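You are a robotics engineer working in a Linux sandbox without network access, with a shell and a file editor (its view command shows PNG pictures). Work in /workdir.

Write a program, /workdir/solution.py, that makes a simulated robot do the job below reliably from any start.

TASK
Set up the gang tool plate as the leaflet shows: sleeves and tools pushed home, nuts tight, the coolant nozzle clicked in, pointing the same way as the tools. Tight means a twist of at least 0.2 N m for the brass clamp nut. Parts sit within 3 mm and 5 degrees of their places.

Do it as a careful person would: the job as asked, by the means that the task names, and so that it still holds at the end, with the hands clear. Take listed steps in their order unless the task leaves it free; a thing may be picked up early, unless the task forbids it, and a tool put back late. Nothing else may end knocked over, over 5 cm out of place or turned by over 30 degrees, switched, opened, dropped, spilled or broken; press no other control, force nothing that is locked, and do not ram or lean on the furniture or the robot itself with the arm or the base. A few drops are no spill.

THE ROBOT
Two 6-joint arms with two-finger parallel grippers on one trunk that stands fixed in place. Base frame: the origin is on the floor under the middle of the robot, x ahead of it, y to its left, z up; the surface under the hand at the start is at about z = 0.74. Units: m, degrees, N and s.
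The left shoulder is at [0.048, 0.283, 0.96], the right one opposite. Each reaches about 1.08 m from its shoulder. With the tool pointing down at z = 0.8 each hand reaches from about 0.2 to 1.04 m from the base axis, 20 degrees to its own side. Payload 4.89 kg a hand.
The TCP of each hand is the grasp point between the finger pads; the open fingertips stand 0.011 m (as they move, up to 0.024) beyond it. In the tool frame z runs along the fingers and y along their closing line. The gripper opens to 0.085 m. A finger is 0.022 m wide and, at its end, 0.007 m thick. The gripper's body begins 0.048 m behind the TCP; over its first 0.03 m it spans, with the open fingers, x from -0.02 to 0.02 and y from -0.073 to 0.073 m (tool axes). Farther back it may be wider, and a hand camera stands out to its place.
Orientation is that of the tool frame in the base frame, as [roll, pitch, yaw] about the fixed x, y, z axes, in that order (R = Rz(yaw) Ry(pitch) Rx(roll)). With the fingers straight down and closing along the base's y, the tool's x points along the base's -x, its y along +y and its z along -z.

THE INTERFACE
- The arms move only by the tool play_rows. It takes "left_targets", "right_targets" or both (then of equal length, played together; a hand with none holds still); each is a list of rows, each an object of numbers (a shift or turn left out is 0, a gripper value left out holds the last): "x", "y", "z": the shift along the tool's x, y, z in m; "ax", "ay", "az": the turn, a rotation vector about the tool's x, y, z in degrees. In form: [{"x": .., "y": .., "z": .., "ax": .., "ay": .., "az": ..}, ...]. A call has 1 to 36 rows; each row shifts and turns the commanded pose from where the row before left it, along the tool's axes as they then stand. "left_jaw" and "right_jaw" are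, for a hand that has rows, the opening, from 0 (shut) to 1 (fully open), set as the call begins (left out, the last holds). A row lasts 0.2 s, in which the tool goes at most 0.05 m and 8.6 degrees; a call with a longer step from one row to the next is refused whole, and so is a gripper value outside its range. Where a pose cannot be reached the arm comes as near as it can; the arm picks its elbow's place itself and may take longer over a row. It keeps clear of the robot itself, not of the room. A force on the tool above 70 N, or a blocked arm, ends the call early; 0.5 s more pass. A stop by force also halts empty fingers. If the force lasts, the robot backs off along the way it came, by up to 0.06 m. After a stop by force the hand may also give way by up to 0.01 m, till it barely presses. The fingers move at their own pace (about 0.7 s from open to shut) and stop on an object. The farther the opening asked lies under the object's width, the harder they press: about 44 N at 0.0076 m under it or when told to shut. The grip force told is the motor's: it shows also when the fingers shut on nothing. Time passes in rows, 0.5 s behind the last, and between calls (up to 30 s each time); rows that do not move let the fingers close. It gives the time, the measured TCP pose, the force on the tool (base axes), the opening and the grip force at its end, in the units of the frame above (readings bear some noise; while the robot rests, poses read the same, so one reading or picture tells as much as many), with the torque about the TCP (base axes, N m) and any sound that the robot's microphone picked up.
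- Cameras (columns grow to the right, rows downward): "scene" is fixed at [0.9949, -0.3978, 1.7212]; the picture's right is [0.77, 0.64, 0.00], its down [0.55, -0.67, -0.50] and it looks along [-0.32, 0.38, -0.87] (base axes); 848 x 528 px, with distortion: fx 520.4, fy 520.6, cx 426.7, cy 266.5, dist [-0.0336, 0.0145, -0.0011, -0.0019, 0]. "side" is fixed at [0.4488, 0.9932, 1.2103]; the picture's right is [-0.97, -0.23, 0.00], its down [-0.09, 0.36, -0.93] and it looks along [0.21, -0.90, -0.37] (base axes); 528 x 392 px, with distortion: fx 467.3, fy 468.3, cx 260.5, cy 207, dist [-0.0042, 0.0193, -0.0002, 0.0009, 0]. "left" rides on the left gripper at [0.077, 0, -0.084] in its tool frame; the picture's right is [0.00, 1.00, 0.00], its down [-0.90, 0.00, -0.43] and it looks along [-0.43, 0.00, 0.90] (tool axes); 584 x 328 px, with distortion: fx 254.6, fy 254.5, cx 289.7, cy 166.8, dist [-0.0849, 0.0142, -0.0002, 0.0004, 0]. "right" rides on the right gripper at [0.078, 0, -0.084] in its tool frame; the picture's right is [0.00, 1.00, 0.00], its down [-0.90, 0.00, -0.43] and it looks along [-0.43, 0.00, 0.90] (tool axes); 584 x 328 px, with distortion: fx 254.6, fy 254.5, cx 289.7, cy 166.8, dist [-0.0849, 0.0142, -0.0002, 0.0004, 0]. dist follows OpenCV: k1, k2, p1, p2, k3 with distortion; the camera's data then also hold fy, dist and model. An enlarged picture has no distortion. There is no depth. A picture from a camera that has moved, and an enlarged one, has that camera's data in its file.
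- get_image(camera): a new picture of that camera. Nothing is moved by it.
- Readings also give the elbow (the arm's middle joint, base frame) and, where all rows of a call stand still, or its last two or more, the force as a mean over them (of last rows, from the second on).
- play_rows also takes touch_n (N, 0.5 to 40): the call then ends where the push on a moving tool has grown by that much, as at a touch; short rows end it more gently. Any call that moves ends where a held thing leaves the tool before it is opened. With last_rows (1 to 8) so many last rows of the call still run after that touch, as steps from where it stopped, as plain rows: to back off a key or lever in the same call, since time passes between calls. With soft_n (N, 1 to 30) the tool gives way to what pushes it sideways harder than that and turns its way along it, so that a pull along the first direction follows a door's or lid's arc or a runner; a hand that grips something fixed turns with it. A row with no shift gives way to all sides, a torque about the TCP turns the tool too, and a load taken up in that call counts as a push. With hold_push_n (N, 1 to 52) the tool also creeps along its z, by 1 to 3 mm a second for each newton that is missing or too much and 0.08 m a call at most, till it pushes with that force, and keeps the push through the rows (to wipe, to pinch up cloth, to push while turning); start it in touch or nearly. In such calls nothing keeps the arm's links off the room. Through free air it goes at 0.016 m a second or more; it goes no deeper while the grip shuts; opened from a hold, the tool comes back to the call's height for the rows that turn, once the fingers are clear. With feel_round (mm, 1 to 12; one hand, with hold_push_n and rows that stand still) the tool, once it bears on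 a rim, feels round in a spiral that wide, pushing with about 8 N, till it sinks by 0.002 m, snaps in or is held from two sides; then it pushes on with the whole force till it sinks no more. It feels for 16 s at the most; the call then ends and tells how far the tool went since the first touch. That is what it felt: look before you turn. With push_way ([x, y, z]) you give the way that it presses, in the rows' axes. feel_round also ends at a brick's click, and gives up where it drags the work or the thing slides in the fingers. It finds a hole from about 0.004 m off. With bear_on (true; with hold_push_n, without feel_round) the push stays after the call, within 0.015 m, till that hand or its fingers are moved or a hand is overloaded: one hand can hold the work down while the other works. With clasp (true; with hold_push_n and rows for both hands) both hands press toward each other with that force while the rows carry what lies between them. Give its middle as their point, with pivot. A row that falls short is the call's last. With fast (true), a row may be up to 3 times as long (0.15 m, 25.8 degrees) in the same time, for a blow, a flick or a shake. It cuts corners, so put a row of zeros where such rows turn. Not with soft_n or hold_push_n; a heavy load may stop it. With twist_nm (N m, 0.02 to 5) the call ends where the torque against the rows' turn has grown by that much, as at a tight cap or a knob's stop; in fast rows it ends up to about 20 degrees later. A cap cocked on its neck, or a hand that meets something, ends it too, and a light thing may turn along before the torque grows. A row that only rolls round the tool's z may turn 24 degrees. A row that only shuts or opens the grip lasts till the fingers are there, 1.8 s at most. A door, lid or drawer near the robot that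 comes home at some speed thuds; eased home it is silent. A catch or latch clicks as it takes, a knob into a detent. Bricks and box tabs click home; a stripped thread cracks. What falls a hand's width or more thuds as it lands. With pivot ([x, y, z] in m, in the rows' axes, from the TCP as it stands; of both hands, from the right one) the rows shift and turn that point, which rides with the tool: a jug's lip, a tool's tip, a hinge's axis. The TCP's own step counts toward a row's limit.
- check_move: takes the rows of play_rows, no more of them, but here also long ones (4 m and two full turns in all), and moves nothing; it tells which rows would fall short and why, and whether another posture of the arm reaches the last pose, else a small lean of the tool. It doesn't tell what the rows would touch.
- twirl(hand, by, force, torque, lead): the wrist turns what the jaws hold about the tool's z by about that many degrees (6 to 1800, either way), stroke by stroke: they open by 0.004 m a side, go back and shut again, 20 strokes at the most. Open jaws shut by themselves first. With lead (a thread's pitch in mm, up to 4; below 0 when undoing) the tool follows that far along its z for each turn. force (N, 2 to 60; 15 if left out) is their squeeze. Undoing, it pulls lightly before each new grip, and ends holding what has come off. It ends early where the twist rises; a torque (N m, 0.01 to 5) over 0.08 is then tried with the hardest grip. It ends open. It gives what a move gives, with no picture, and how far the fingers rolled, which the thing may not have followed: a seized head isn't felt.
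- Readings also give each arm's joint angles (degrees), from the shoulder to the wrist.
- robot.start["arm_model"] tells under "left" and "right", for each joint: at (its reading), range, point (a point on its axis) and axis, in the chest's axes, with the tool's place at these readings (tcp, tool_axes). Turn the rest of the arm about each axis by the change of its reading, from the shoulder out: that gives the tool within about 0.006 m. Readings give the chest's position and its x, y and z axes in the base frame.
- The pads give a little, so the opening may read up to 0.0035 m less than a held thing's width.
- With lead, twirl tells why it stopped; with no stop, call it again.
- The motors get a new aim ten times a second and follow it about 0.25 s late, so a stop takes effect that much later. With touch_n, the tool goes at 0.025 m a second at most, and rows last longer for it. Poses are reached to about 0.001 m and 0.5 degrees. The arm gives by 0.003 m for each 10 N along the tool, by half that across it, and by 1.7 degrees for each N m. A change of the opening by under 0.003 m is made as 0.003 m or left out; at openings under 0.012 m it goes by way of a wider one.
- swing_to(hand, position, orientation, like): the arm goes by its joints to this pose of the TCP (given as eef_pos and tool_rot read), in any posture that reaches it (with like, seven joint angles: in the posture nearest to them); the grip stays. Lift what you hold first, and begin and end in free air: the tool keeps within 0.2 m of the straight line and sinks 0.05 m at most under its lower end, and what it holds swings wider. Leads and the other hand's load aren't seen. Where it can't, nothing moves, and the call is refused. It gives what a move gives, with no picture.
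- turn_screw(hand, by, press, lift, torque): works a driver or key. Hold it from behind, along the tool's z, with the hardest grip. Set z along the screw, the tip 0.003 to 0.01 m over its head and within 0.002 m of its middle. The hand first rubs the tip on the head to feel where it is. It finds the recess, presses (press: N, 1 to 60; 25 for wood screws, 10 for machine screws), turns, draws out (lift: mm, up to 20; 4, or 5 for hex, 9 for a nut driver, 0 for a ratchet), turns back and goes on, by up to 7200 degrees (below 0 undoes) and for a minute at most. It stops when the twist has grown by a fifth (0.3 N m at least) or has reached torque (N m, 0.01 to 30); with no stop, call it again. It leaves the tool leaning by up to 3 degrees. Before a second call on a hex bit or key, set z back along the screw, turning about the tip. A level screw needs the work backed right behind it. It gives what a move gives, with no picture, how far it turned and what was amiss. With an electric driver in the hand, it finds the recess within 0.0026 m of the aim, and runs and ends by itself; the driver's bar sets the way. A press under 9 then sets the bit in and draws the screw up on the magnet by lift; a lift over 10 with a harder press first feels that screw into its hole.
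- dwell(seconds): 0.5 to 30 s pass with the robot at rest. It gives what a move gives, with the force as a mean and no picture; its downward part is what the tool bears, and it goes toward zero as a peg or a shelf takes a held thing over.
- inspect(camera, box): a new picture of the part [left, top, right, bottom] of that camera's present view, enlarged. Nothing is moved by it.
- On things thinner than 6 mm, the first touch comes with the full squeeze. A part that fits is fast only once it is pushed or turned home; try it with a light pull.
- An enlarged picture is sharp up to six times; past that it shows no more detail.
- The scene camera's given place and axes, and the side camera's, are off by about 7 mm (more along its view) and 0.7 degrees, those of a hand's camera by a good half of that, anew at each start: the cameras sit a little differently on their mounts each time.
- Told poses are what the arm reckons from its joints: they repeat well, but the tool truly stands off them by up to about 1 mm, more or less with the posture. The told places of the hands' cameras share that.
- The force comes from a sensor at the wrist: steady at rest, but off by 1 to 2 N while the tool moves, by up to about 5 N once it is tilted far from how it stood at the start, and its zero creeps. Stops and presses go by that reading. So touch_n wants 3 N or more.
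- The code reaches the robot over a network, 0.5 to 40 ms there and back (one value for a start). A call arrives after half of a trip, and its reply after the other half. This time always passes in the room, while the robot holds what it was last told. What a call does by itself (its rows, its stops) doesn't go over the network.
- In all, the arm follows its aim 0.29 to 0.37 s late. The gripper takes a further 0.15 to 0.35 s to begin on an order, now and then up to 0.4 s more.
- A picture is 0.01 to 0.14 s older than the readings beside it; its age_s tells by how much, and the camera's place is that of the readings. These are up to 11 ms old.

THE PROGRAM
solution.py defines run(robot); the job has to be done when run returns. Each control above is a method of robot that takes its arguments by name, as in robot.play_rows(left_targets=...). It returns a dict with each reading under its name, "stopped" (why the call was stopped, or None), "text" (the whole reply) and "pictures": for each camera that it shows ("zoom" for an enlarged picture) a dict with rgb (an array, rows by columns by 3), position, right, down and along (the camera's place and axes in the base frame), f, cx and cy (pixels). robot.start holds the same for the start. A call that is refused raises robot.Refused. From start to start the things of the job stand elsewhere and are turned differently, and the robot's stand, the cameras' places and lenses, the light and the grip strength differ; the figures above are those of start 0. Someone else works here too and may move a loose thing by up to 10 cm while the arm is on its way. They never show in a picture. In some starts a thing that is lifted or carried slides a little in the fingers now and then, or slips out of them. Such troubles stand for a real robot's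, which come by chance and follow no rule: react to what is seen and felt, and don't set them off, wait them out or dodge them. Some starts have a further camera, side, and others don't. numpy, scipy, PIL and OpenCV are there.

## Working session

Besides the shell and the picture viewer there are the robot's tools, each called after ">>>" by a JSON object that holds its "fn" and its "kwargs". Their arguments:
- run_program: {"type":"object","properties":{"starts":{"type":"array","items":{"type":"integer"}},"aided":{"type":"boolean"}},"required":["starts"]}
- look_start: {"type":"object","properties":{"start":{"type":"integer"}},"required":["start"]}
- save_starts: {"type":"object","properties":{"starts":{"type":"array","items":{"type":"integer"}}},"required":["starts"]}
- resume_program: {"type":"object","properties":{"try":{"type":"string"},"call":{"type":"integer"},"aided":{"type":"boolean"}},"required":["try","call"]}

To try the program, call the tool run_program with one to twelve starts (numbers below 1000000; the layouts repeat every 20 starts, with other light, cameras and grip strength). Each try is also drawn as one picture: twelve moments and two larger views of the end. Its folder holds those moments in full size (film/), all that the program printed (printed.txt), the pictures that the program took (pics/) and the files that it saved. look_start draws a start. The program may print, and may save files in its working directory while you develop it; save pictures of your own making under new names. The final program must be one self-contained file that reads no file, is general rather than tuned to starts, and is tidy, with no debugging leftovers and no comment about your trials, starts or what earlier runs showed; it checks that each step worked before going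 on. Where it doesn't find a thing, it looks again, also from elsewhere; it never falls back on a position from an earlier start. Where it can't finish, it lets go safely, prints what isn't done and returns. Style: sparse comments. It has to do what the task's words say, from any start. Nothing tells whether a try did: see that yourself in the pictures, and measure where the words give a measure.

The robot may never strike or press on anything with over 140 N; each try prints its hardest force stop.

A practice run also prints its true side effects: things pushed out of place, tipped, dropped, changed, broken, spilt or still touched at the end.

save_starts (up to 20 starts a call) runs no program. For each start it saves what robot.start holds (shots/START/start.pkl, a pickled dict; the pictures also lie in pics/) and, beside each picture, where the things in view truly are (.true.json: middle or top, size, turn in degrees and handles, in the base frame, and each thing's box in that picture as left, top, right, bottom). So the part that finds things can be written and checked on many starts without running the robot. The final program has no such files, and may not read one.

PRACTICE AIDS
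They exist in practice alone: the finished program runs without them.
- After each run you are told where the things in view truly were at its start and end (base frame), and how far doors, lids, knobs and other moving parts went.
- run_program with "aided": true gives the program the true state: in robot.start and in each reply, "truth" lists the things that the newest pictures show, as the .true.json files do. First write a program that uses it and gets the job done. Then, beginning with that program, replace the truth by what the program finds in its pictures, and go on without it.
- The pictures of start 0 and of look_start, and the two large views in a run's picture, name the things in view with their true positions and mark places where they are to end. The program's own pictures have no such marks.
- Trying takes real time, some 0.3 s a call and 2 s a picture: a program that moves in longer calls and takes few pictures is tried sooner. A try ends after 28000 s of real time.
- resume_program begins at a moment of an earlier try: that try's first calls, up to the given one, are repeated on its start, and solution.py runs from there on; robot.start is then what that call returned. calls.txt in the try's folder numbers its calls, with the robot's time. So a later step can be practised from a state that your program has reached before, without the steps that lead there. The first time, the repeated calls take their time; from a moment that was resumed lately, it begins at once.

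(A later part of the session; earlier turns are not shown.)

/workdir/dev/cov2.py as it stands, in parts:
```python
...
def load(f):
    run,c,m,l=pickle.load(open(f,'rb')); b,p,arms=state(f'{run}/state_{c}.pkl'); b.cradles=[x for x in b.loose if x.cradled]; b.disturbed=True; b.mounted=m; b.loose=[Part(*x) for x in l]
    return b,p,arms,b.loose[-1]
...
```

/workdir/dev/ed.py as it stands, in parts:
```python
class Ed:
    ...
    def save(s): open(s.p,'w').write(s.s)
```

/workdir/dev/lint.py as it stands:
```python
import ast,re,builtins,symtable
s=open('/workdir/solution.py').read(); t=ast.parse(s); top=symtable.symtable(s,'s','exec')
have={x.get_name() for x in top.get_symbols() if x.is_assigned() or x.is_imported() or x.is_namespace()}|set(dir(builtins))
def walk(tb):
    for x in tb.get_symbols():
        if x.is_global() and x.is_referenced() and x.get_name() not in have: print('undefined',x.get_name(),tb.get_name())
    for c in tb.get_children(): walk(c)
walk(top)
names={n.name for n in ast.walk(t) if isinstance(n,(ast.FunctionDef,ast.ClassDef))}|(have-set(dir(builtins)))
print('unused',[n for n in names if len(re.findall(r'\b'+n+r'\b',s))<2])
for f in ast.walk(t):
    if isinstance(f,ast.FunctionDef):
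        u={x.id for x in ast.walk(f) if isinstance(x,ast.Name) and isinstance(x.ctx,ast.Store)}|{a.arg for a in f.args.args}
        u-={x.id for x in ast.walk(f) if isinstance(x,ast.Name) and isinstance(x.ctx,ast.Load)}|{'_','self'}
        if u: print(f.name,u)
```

View /workdir/v/s123.png

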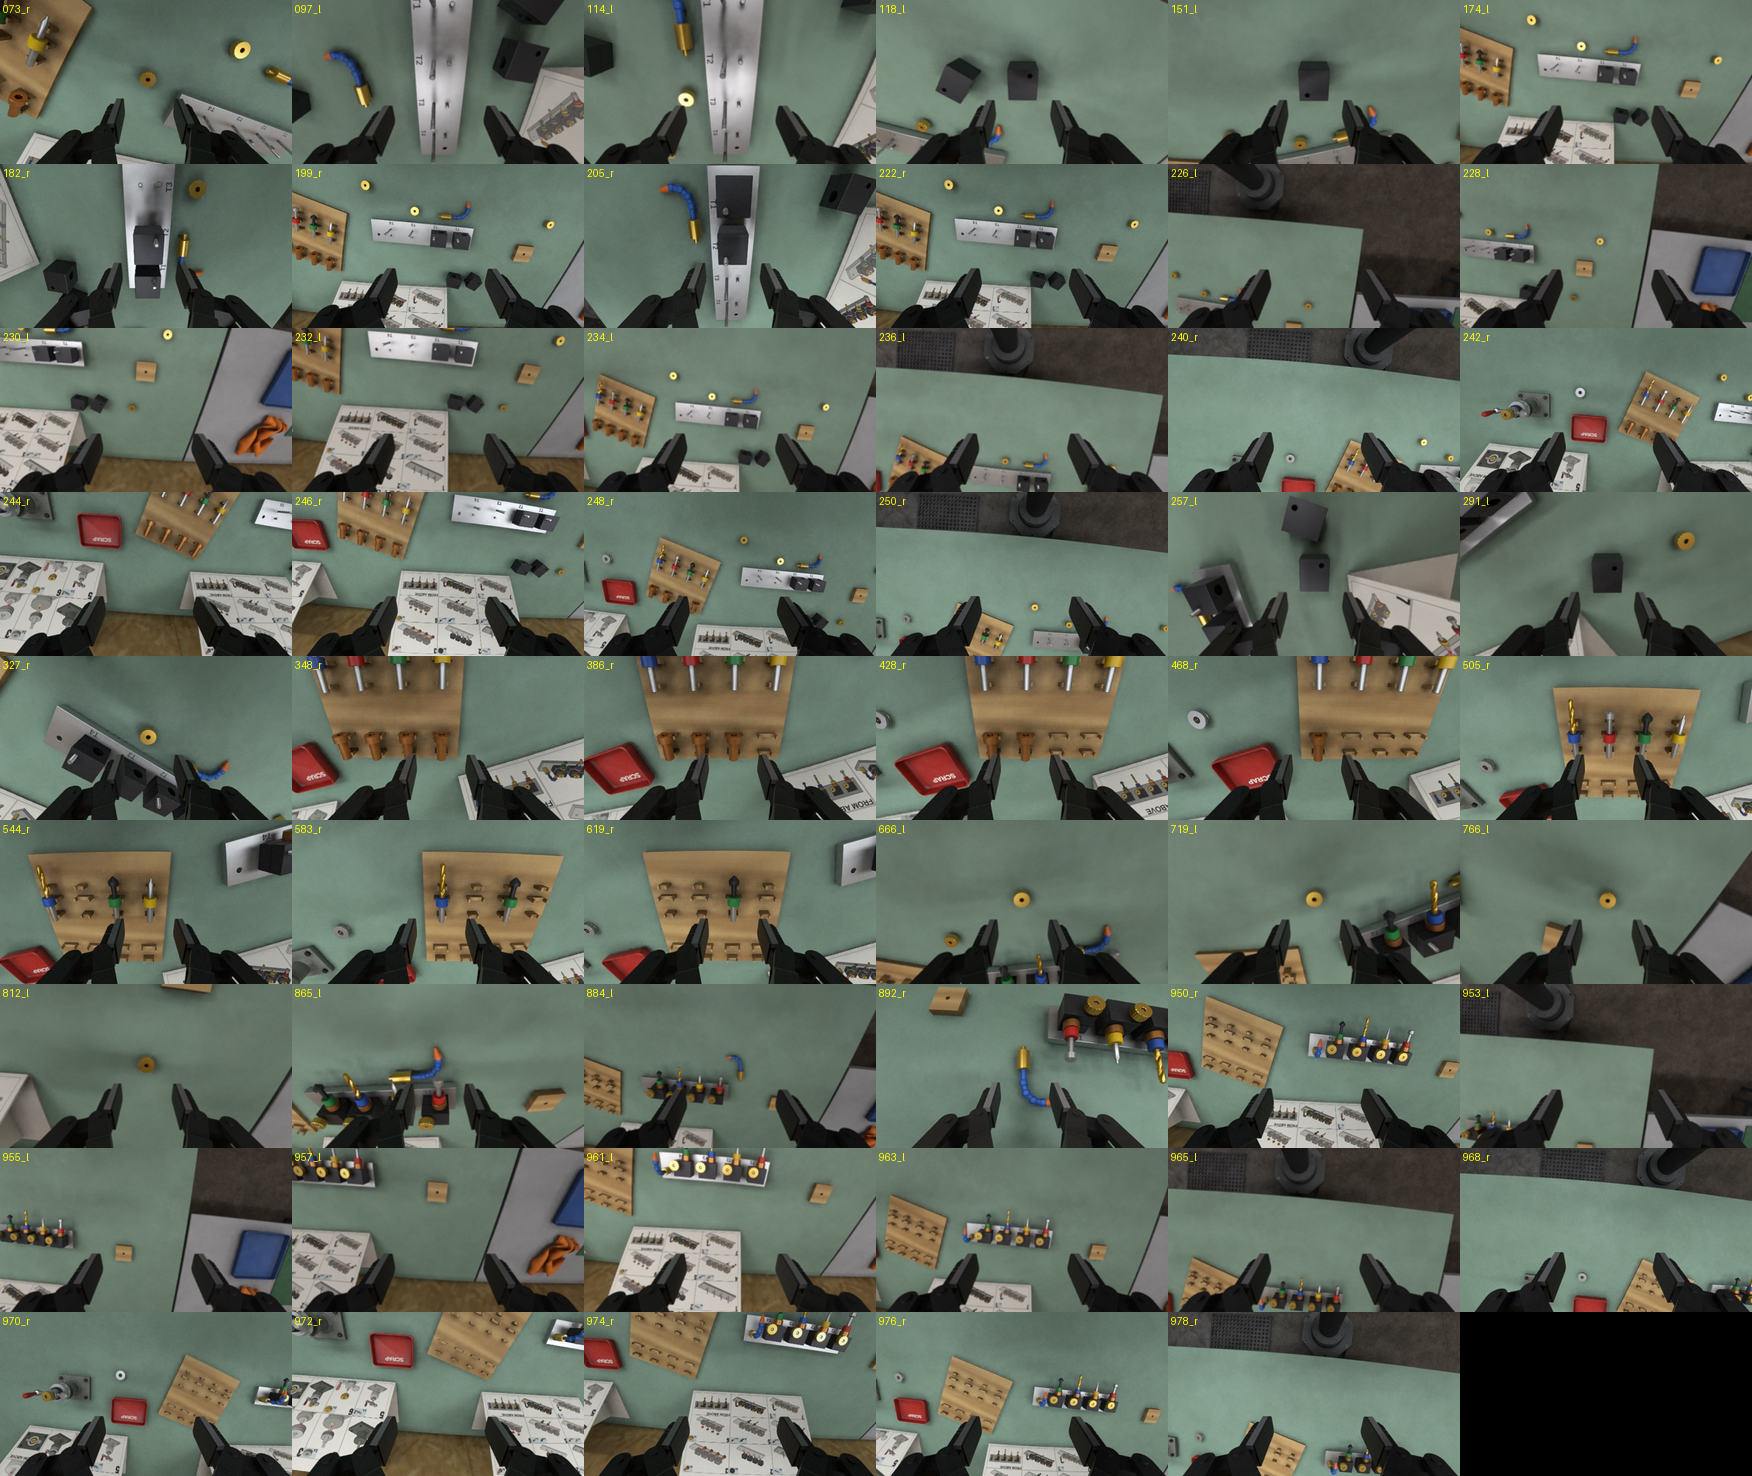

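View /workdir/v/s138.png

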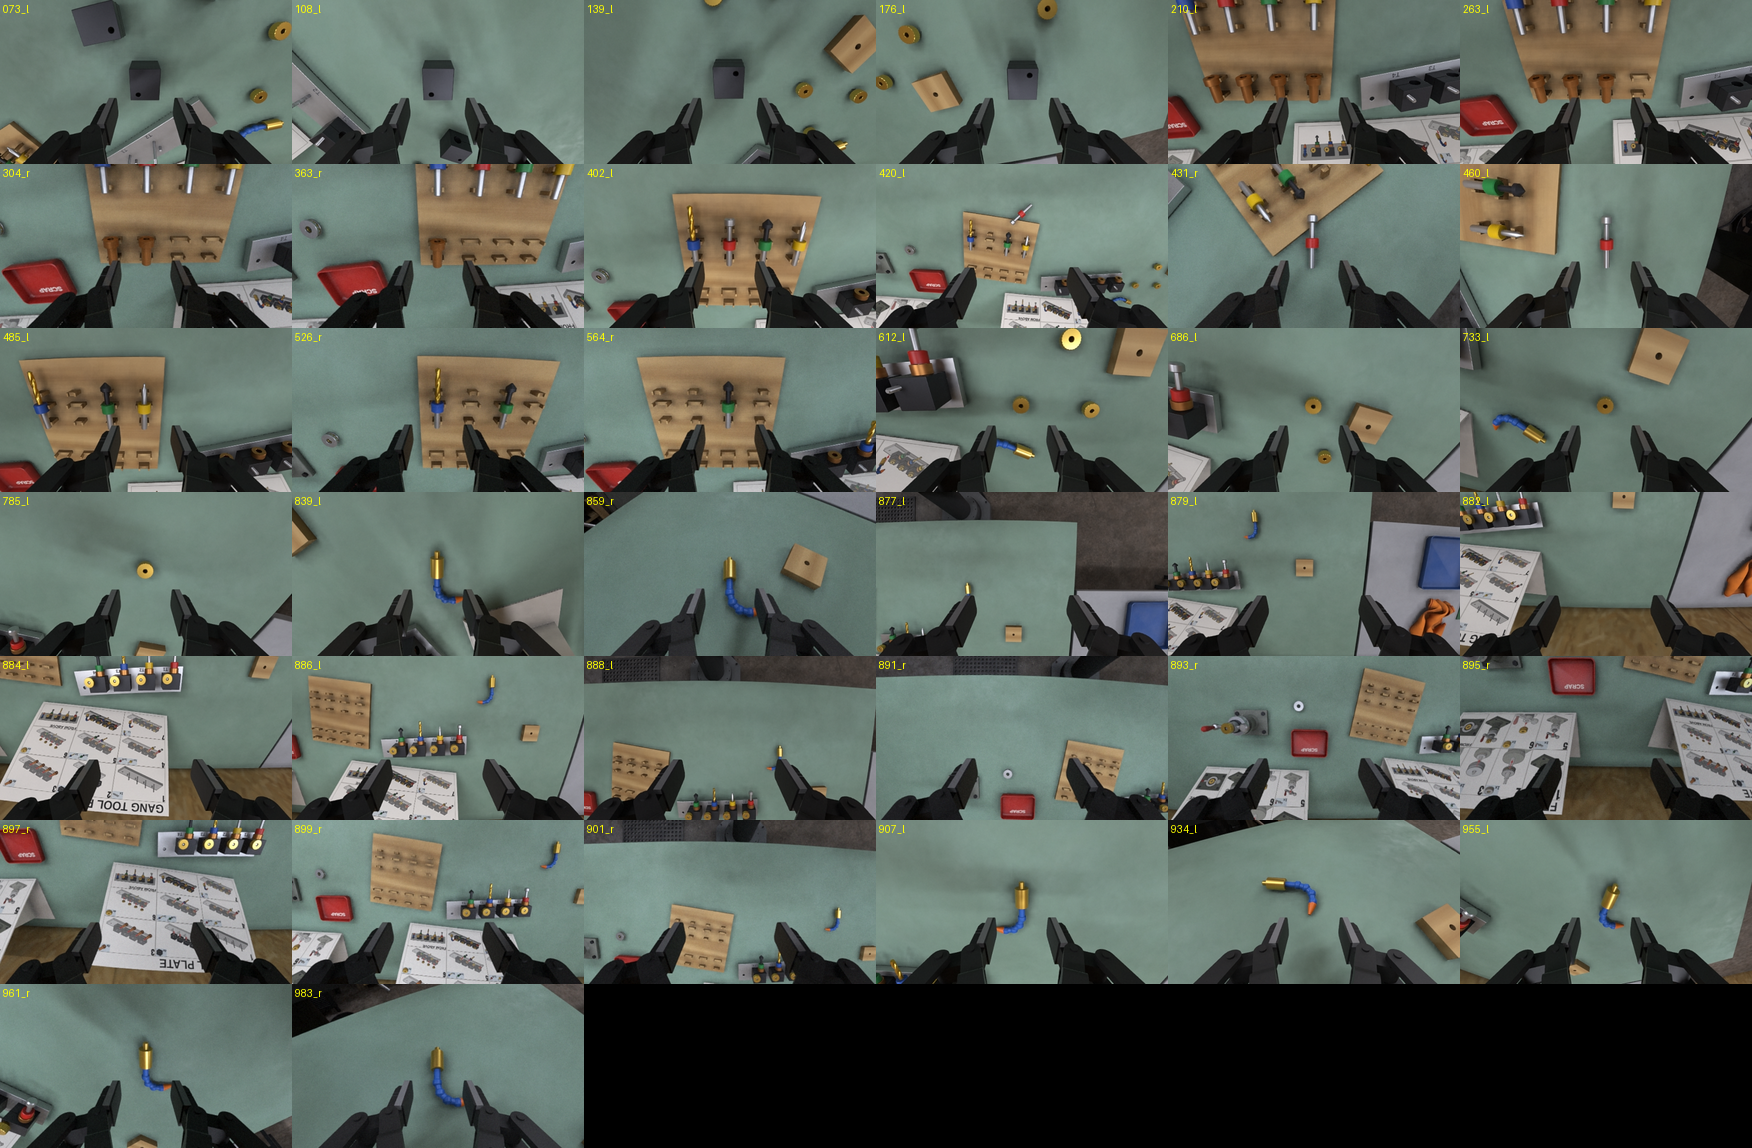

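```bash
cd /workdir && cat runs/031_start138/pics/420_left.json; echo; grep -n "^PATIENCE\|clicked" solution.py; python - <<'EOF'
import glob,os,json,numpy as np
from PIL import Image,ImageDraw
ref=json.load(open('/workdir/runs/031_start138/pics/420_left.json'))
rows=[]
for s in [120,121,123,126,128,129,130,132,136,137,138,139]:
    f=sorted([p for p in glob.glob(f'/workdir/runs/031_start{s}/pics/*.json') if 'true' not in p],key=lambda p:int(os.path.basename(p).split('_')[0]))
    out=[];sv=[]
    for i,x in enumerate(f):
        b=os.path.basename(x)
        if int(b.split('_')[0])>70 and 'zoom' not in b:
            c=json.load(open(x))
            rec=abs(c['position'][2]-ref['position'][2])<0.012 and np.dot(c['along'],ref['along'])>0.998 and np.dot(c['right'],ref['right'])>0.998
            first='left' in b and c['position'][2]>1.13 and abs(c['position'][1]-0.5)<0.02 and c['position'][0]<0.65
            if rec: out.append(b[:5])
            if first: sv.append(b[:5])
            if (rec or first) and not (s==123 and first): rows.append((s,f[i-3:i+3]))
    print(s,'recovery views:',out,'new surveys:',sv)
w,h=292,164
W=Image.new('RGB',(w*6,h*len(rows)))
for r,(s,fs) in enumerate(rows):
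    for i,x in enumerate(fs):
        im=Image.open(x[:-4]+'png').convert('RGB').resize((w,h),Image.LANCZOS); ImageDraw.Draw(im).text((3,3),f'{s}: '+os.path.basename(x)[:5],fill=(255,255,0)); W.paste(im,(w*i,h*r))
W.save('/workdir/v/a.png')
EOF
```

```text
{"position": [0.4465, -0.1569, 1.1254], "right": [0.0002, 1.0, -0.0003], "down": [0.9052, -0.0001, 0.4251], "along": [0.4251, -0.0004, -0.9052], "f": 254.6, "cx": 289.7, "cy": 166.8, "fy": 254.5, "dist": [-0.0849, 0.0142, -0.0002, 0.0004, 0], "model": "radial", "age_s": 0.079}
803:        self.robot, self.last, self.clicked = robot, robot.start, False
812:        self.clicked |= any(word in self.last["text"] for word in ("snap", "click"))
2019:PATIENCE = 9            # failures after which a step is given up
2357:            if self.rig.clicked or not arm.holding:
2362:        if not self.rig.clicked and not arm.shift(0.02 * Z, speed=0.001, touch_n=9):
2512:            by_sight = {"holder": True, "nut": False, "nozzle": self.rig.clicked}.get(step[0], self.failures[step] >= 3)
2534:            self.rig.clicked = False
2549:        unheard = step[0] == "nozzle" and not self.rig.clicked and self.failures[step] < PATIENCE - 2
120 recovery views: [] new surveys: []
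121 recovery views: ['302_r'] new surveys: []
123 recovery views: ['174_l', '199_r', '222_r', '884_l', '950_r'] new surveys: ['226_l', '228_l', '953_l', '955_l']
126 recovery views: [] new surveys: []
128 recovery views: ['311_r'] new surveys: ['720_l', '722_l']
129 recovery views: [] new surveys: []
130 recovery views: [] new surveys: []
132 recovery views: ['453_r', '782_l'] new surveys: []
136 recovery views: [] new surveys: []
137 recovery views: [] new surveys: []
138 recovery views: ['420_l'] new surveys: ['877_l', '879_l']
139 recovery views: ['165_r'] new surveys: []
```

View /workdir/v/a.png

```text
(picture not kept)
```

```bash
cd /workdir && cmp solution.py runs/031_start139/solution.py && echo same && python dev/lint.py; grep -n "^import\|^from\|print(" solution.py; echo ---; grep -n "open(\|pickle\|truth\|imwrite\|LOG\|\.save\|np\.load" solution.py; echo ---; grep -n "#" solution.py | cut -c1-150; echo ---; grep -n -i "trial\|earlier\|start [0-9]\|debug\|todo" solution.py | cut -c1-140; sed -n '/    def twirl/,/    def regrip/p' solution.py
```

```text
same
unused []
2:import collections
3:import contextlib
4:import functools
5:import itertools
6:import re
8:import cv2
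9:import numpy as np
10:from scipy.ndimage import gaussian_filter
11:from scipy.spatial.transform import Rotation
2607:        print("Not done: " + ", ".join(undone) if undone else "The gang tool plate is set up.")
---
---
22:# ---------------------------------------------------------------- poses
105:# ---------------------------------------------------------------- shapes (given in mm, kept in m)
111:        self.edges = np.zeros((0, 13))      # point, tangent, two face normals, rounding
112:        self.sides = []                     # cylinder walls, outlined anew for each view
113:        self.solids = []                    # (frame, half sizes, is round)
237:# Plate: x runs from T1 to the nozzle's port, the tools point along -y.
251:# Sleeves and tools: the origin is at the shoulder, z is the way that they are pushed in.
271:BORED = ("sleeve", *TOOLS)          # these slide into a level bore
276:# Nozzle: the origin is under the brass body, z is up the body, the jet points along x.
287:# Easel: the origin is the middle of the leaflet's lower edge, x points behind it.
314:# The ways in which a part can lie on a level support, the usual one first.
342:# ---------------------------------------------------------------- the hand's shape
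381:# ---------------------------------------------------------------- pictures and edge fitting
420:    masks["bronze"] |= masks["wood"] & metal[labels]            # bronze that mirrors the table looks like wood
426:    lone = warm & (small & (around > 0.45 * rim))[labels]       # metal, however washed out its colour is
656:# ---------------------------------------------------------------- arms
686:        self.tare = np.zeros(3)             # the force that is read in free air
687:        self.kind = self.hold = None        # what the hand holds, and how
816:# ---------------------------------------------------------------- finding parts
818:# Each kind's coloured patch (mm): colour, middle, least and most half-width, how far the middle may be misjudged.
1054:# ---------------------------------------------------------------- what is on the bench
1153:        self.mounted = {}           # (kind, station): pose on the plate
1155:        self.cradles = []           # the parts as they lay in them
1156:        self.disturbed = False      # whether parts may have fallen or been knocked
1316:        found = hand @ pose(R=swing(found[:3, 2], Z)) @ inv(hand) @ found       # the camera's tilt is about the pads
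1339:# ---------------------------------------------------------------- planning
1343:CLEAR = 0.082           # carried this far over the table, a thing passes over all parts
1344:STANDOFF = 0.075        # the hand looks at a part from this far back
1345:DEEPER = 0.0058         # a cradle's posts keep the fingers this far from a full grip
1347:# Where a part is gripped (mm): the place along its z, its width there, how far the fingertips reach past.
1358:HOSE = (24, 0, 77.3)    # the nozzle is taken here where its body can't be got at
1360:ROLL = 110              # the nozzle is rolled this far at the most, and topples on from there
1361:# How a part goes in: the way along its z, over what length (mm), and its point that enters first (mm).
1366:Hold = collections.namedtuple("Hold", "G width cost")               # G: the part's pose in the tool's frame
1522:        self.whim, self.luck = 0, np.random.default_rng(0)          # after failures, other grips get their turn
1789:# ---------------------------------------------------------------- looking
2015:# ---------------------------------------------------------------- handling
2019:PATIENCE = 9            # failures after which a step is given up
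2021:SETBACKS = (Trouble, ValueError, IndexError, cv2.error)         # a picture may leave a fit nothing to work on
2022:MOUTH = 3.5             # a part that is this far (mm) past a face has found its hole
2023:# A try at a hole: its forces (N), and how far off (mm) the chamfers still meet.
2060:        self.bias = collections.defaultdict(lambda: np.zeros(3))        # where holes have lain, for each arm
2248:        if self.failures[step] // 3 > self.fresh_starts[step]:          # where picks keep failing, another place may do
2527:            covered, step = [step, tool], tool          # the tool's collar pushes the sleeve
---
    def twirl(self, arm, by, force, torque):
        """Turns a nut; tells whether the twist has risen to the torque."""
        reply = self.rig.call("twirl", hand=arm.name, by=by, force=force, torque=torque, lead=THREAD_PITCH * by / abs(by))
        arm.resync()
        return "rose to the torque" in reply["text"]

    def loosen(self, step):
        """Undoes a tight nut by a turn, so that its holder frees the sleeve."""
        arm = self.regrip(step)
        arm.kind = arm.hold = None
        self.bench.mounted[step] = shifted(seat(*step), THREAD_PITCH * MM * Z)
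        self.done.discard(step)
        self.twirl(arm, -360, 40, 4 * NUT_TORQUE)
        arm.grip(0.038)
        self.back_off(arm)

    def tighten(self, arm, step):
        """Runs the nut down its stud till it is tight on the holder."""
        bench, hold = self.bench, holds(resting("nut", RESTS["nut"][0], (0, 0), 0))[0]
        bench.mounted[step] = inv(bench.plate) @ arm.held
        arm.kind = arm.hold = None
        gap = 0.0015
        for _ in range(8):
            if arm.pose[2, 2] > -0.9996 or arm.width > 0.03:
                arm.grip(0.038)
                goal = bench.seat(*step)
                height = max(0.0, (bench.plate @ bench.mounted[step])[2, 3] - goal[2, 3] - 0.001)
                R = down(heading(arm.aim[:3, 0]))
                T = pose(goal[:3, 3] + height * Z, R @ hold.G[:3, :3]) @ inv(hold.G)
                arm.move(shifted(T, 0.002 * Z), T, speed=0.002)
                arm.settle(np.zeros(3), T[:3, 3], -Z)
            tight = self.twirl(arm, 720, 15, NUT_TORQUE)
            view = arm.view(ring(bench.seat(*step)[:3, 3], 0.05))
            bench.fit_holder(view, step[1])
            self.watch_plate(view, 0.002, 0)
            T = self.measure(view, step)
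            if T is None:
                break
            bench.mounted[step] = T
            if tight:
                if T[2, 3] - seat(*step)[2, 3] < gap:
                    return self.back_off(arm)
                gap = 0.0028
                self.twirl(arm, -240, 40, 4 * NUT_TORQUE)
        arm.grip(0.038)
        raise Trouble("the nut hasn't come tight")

    def regrip(self, step):
```

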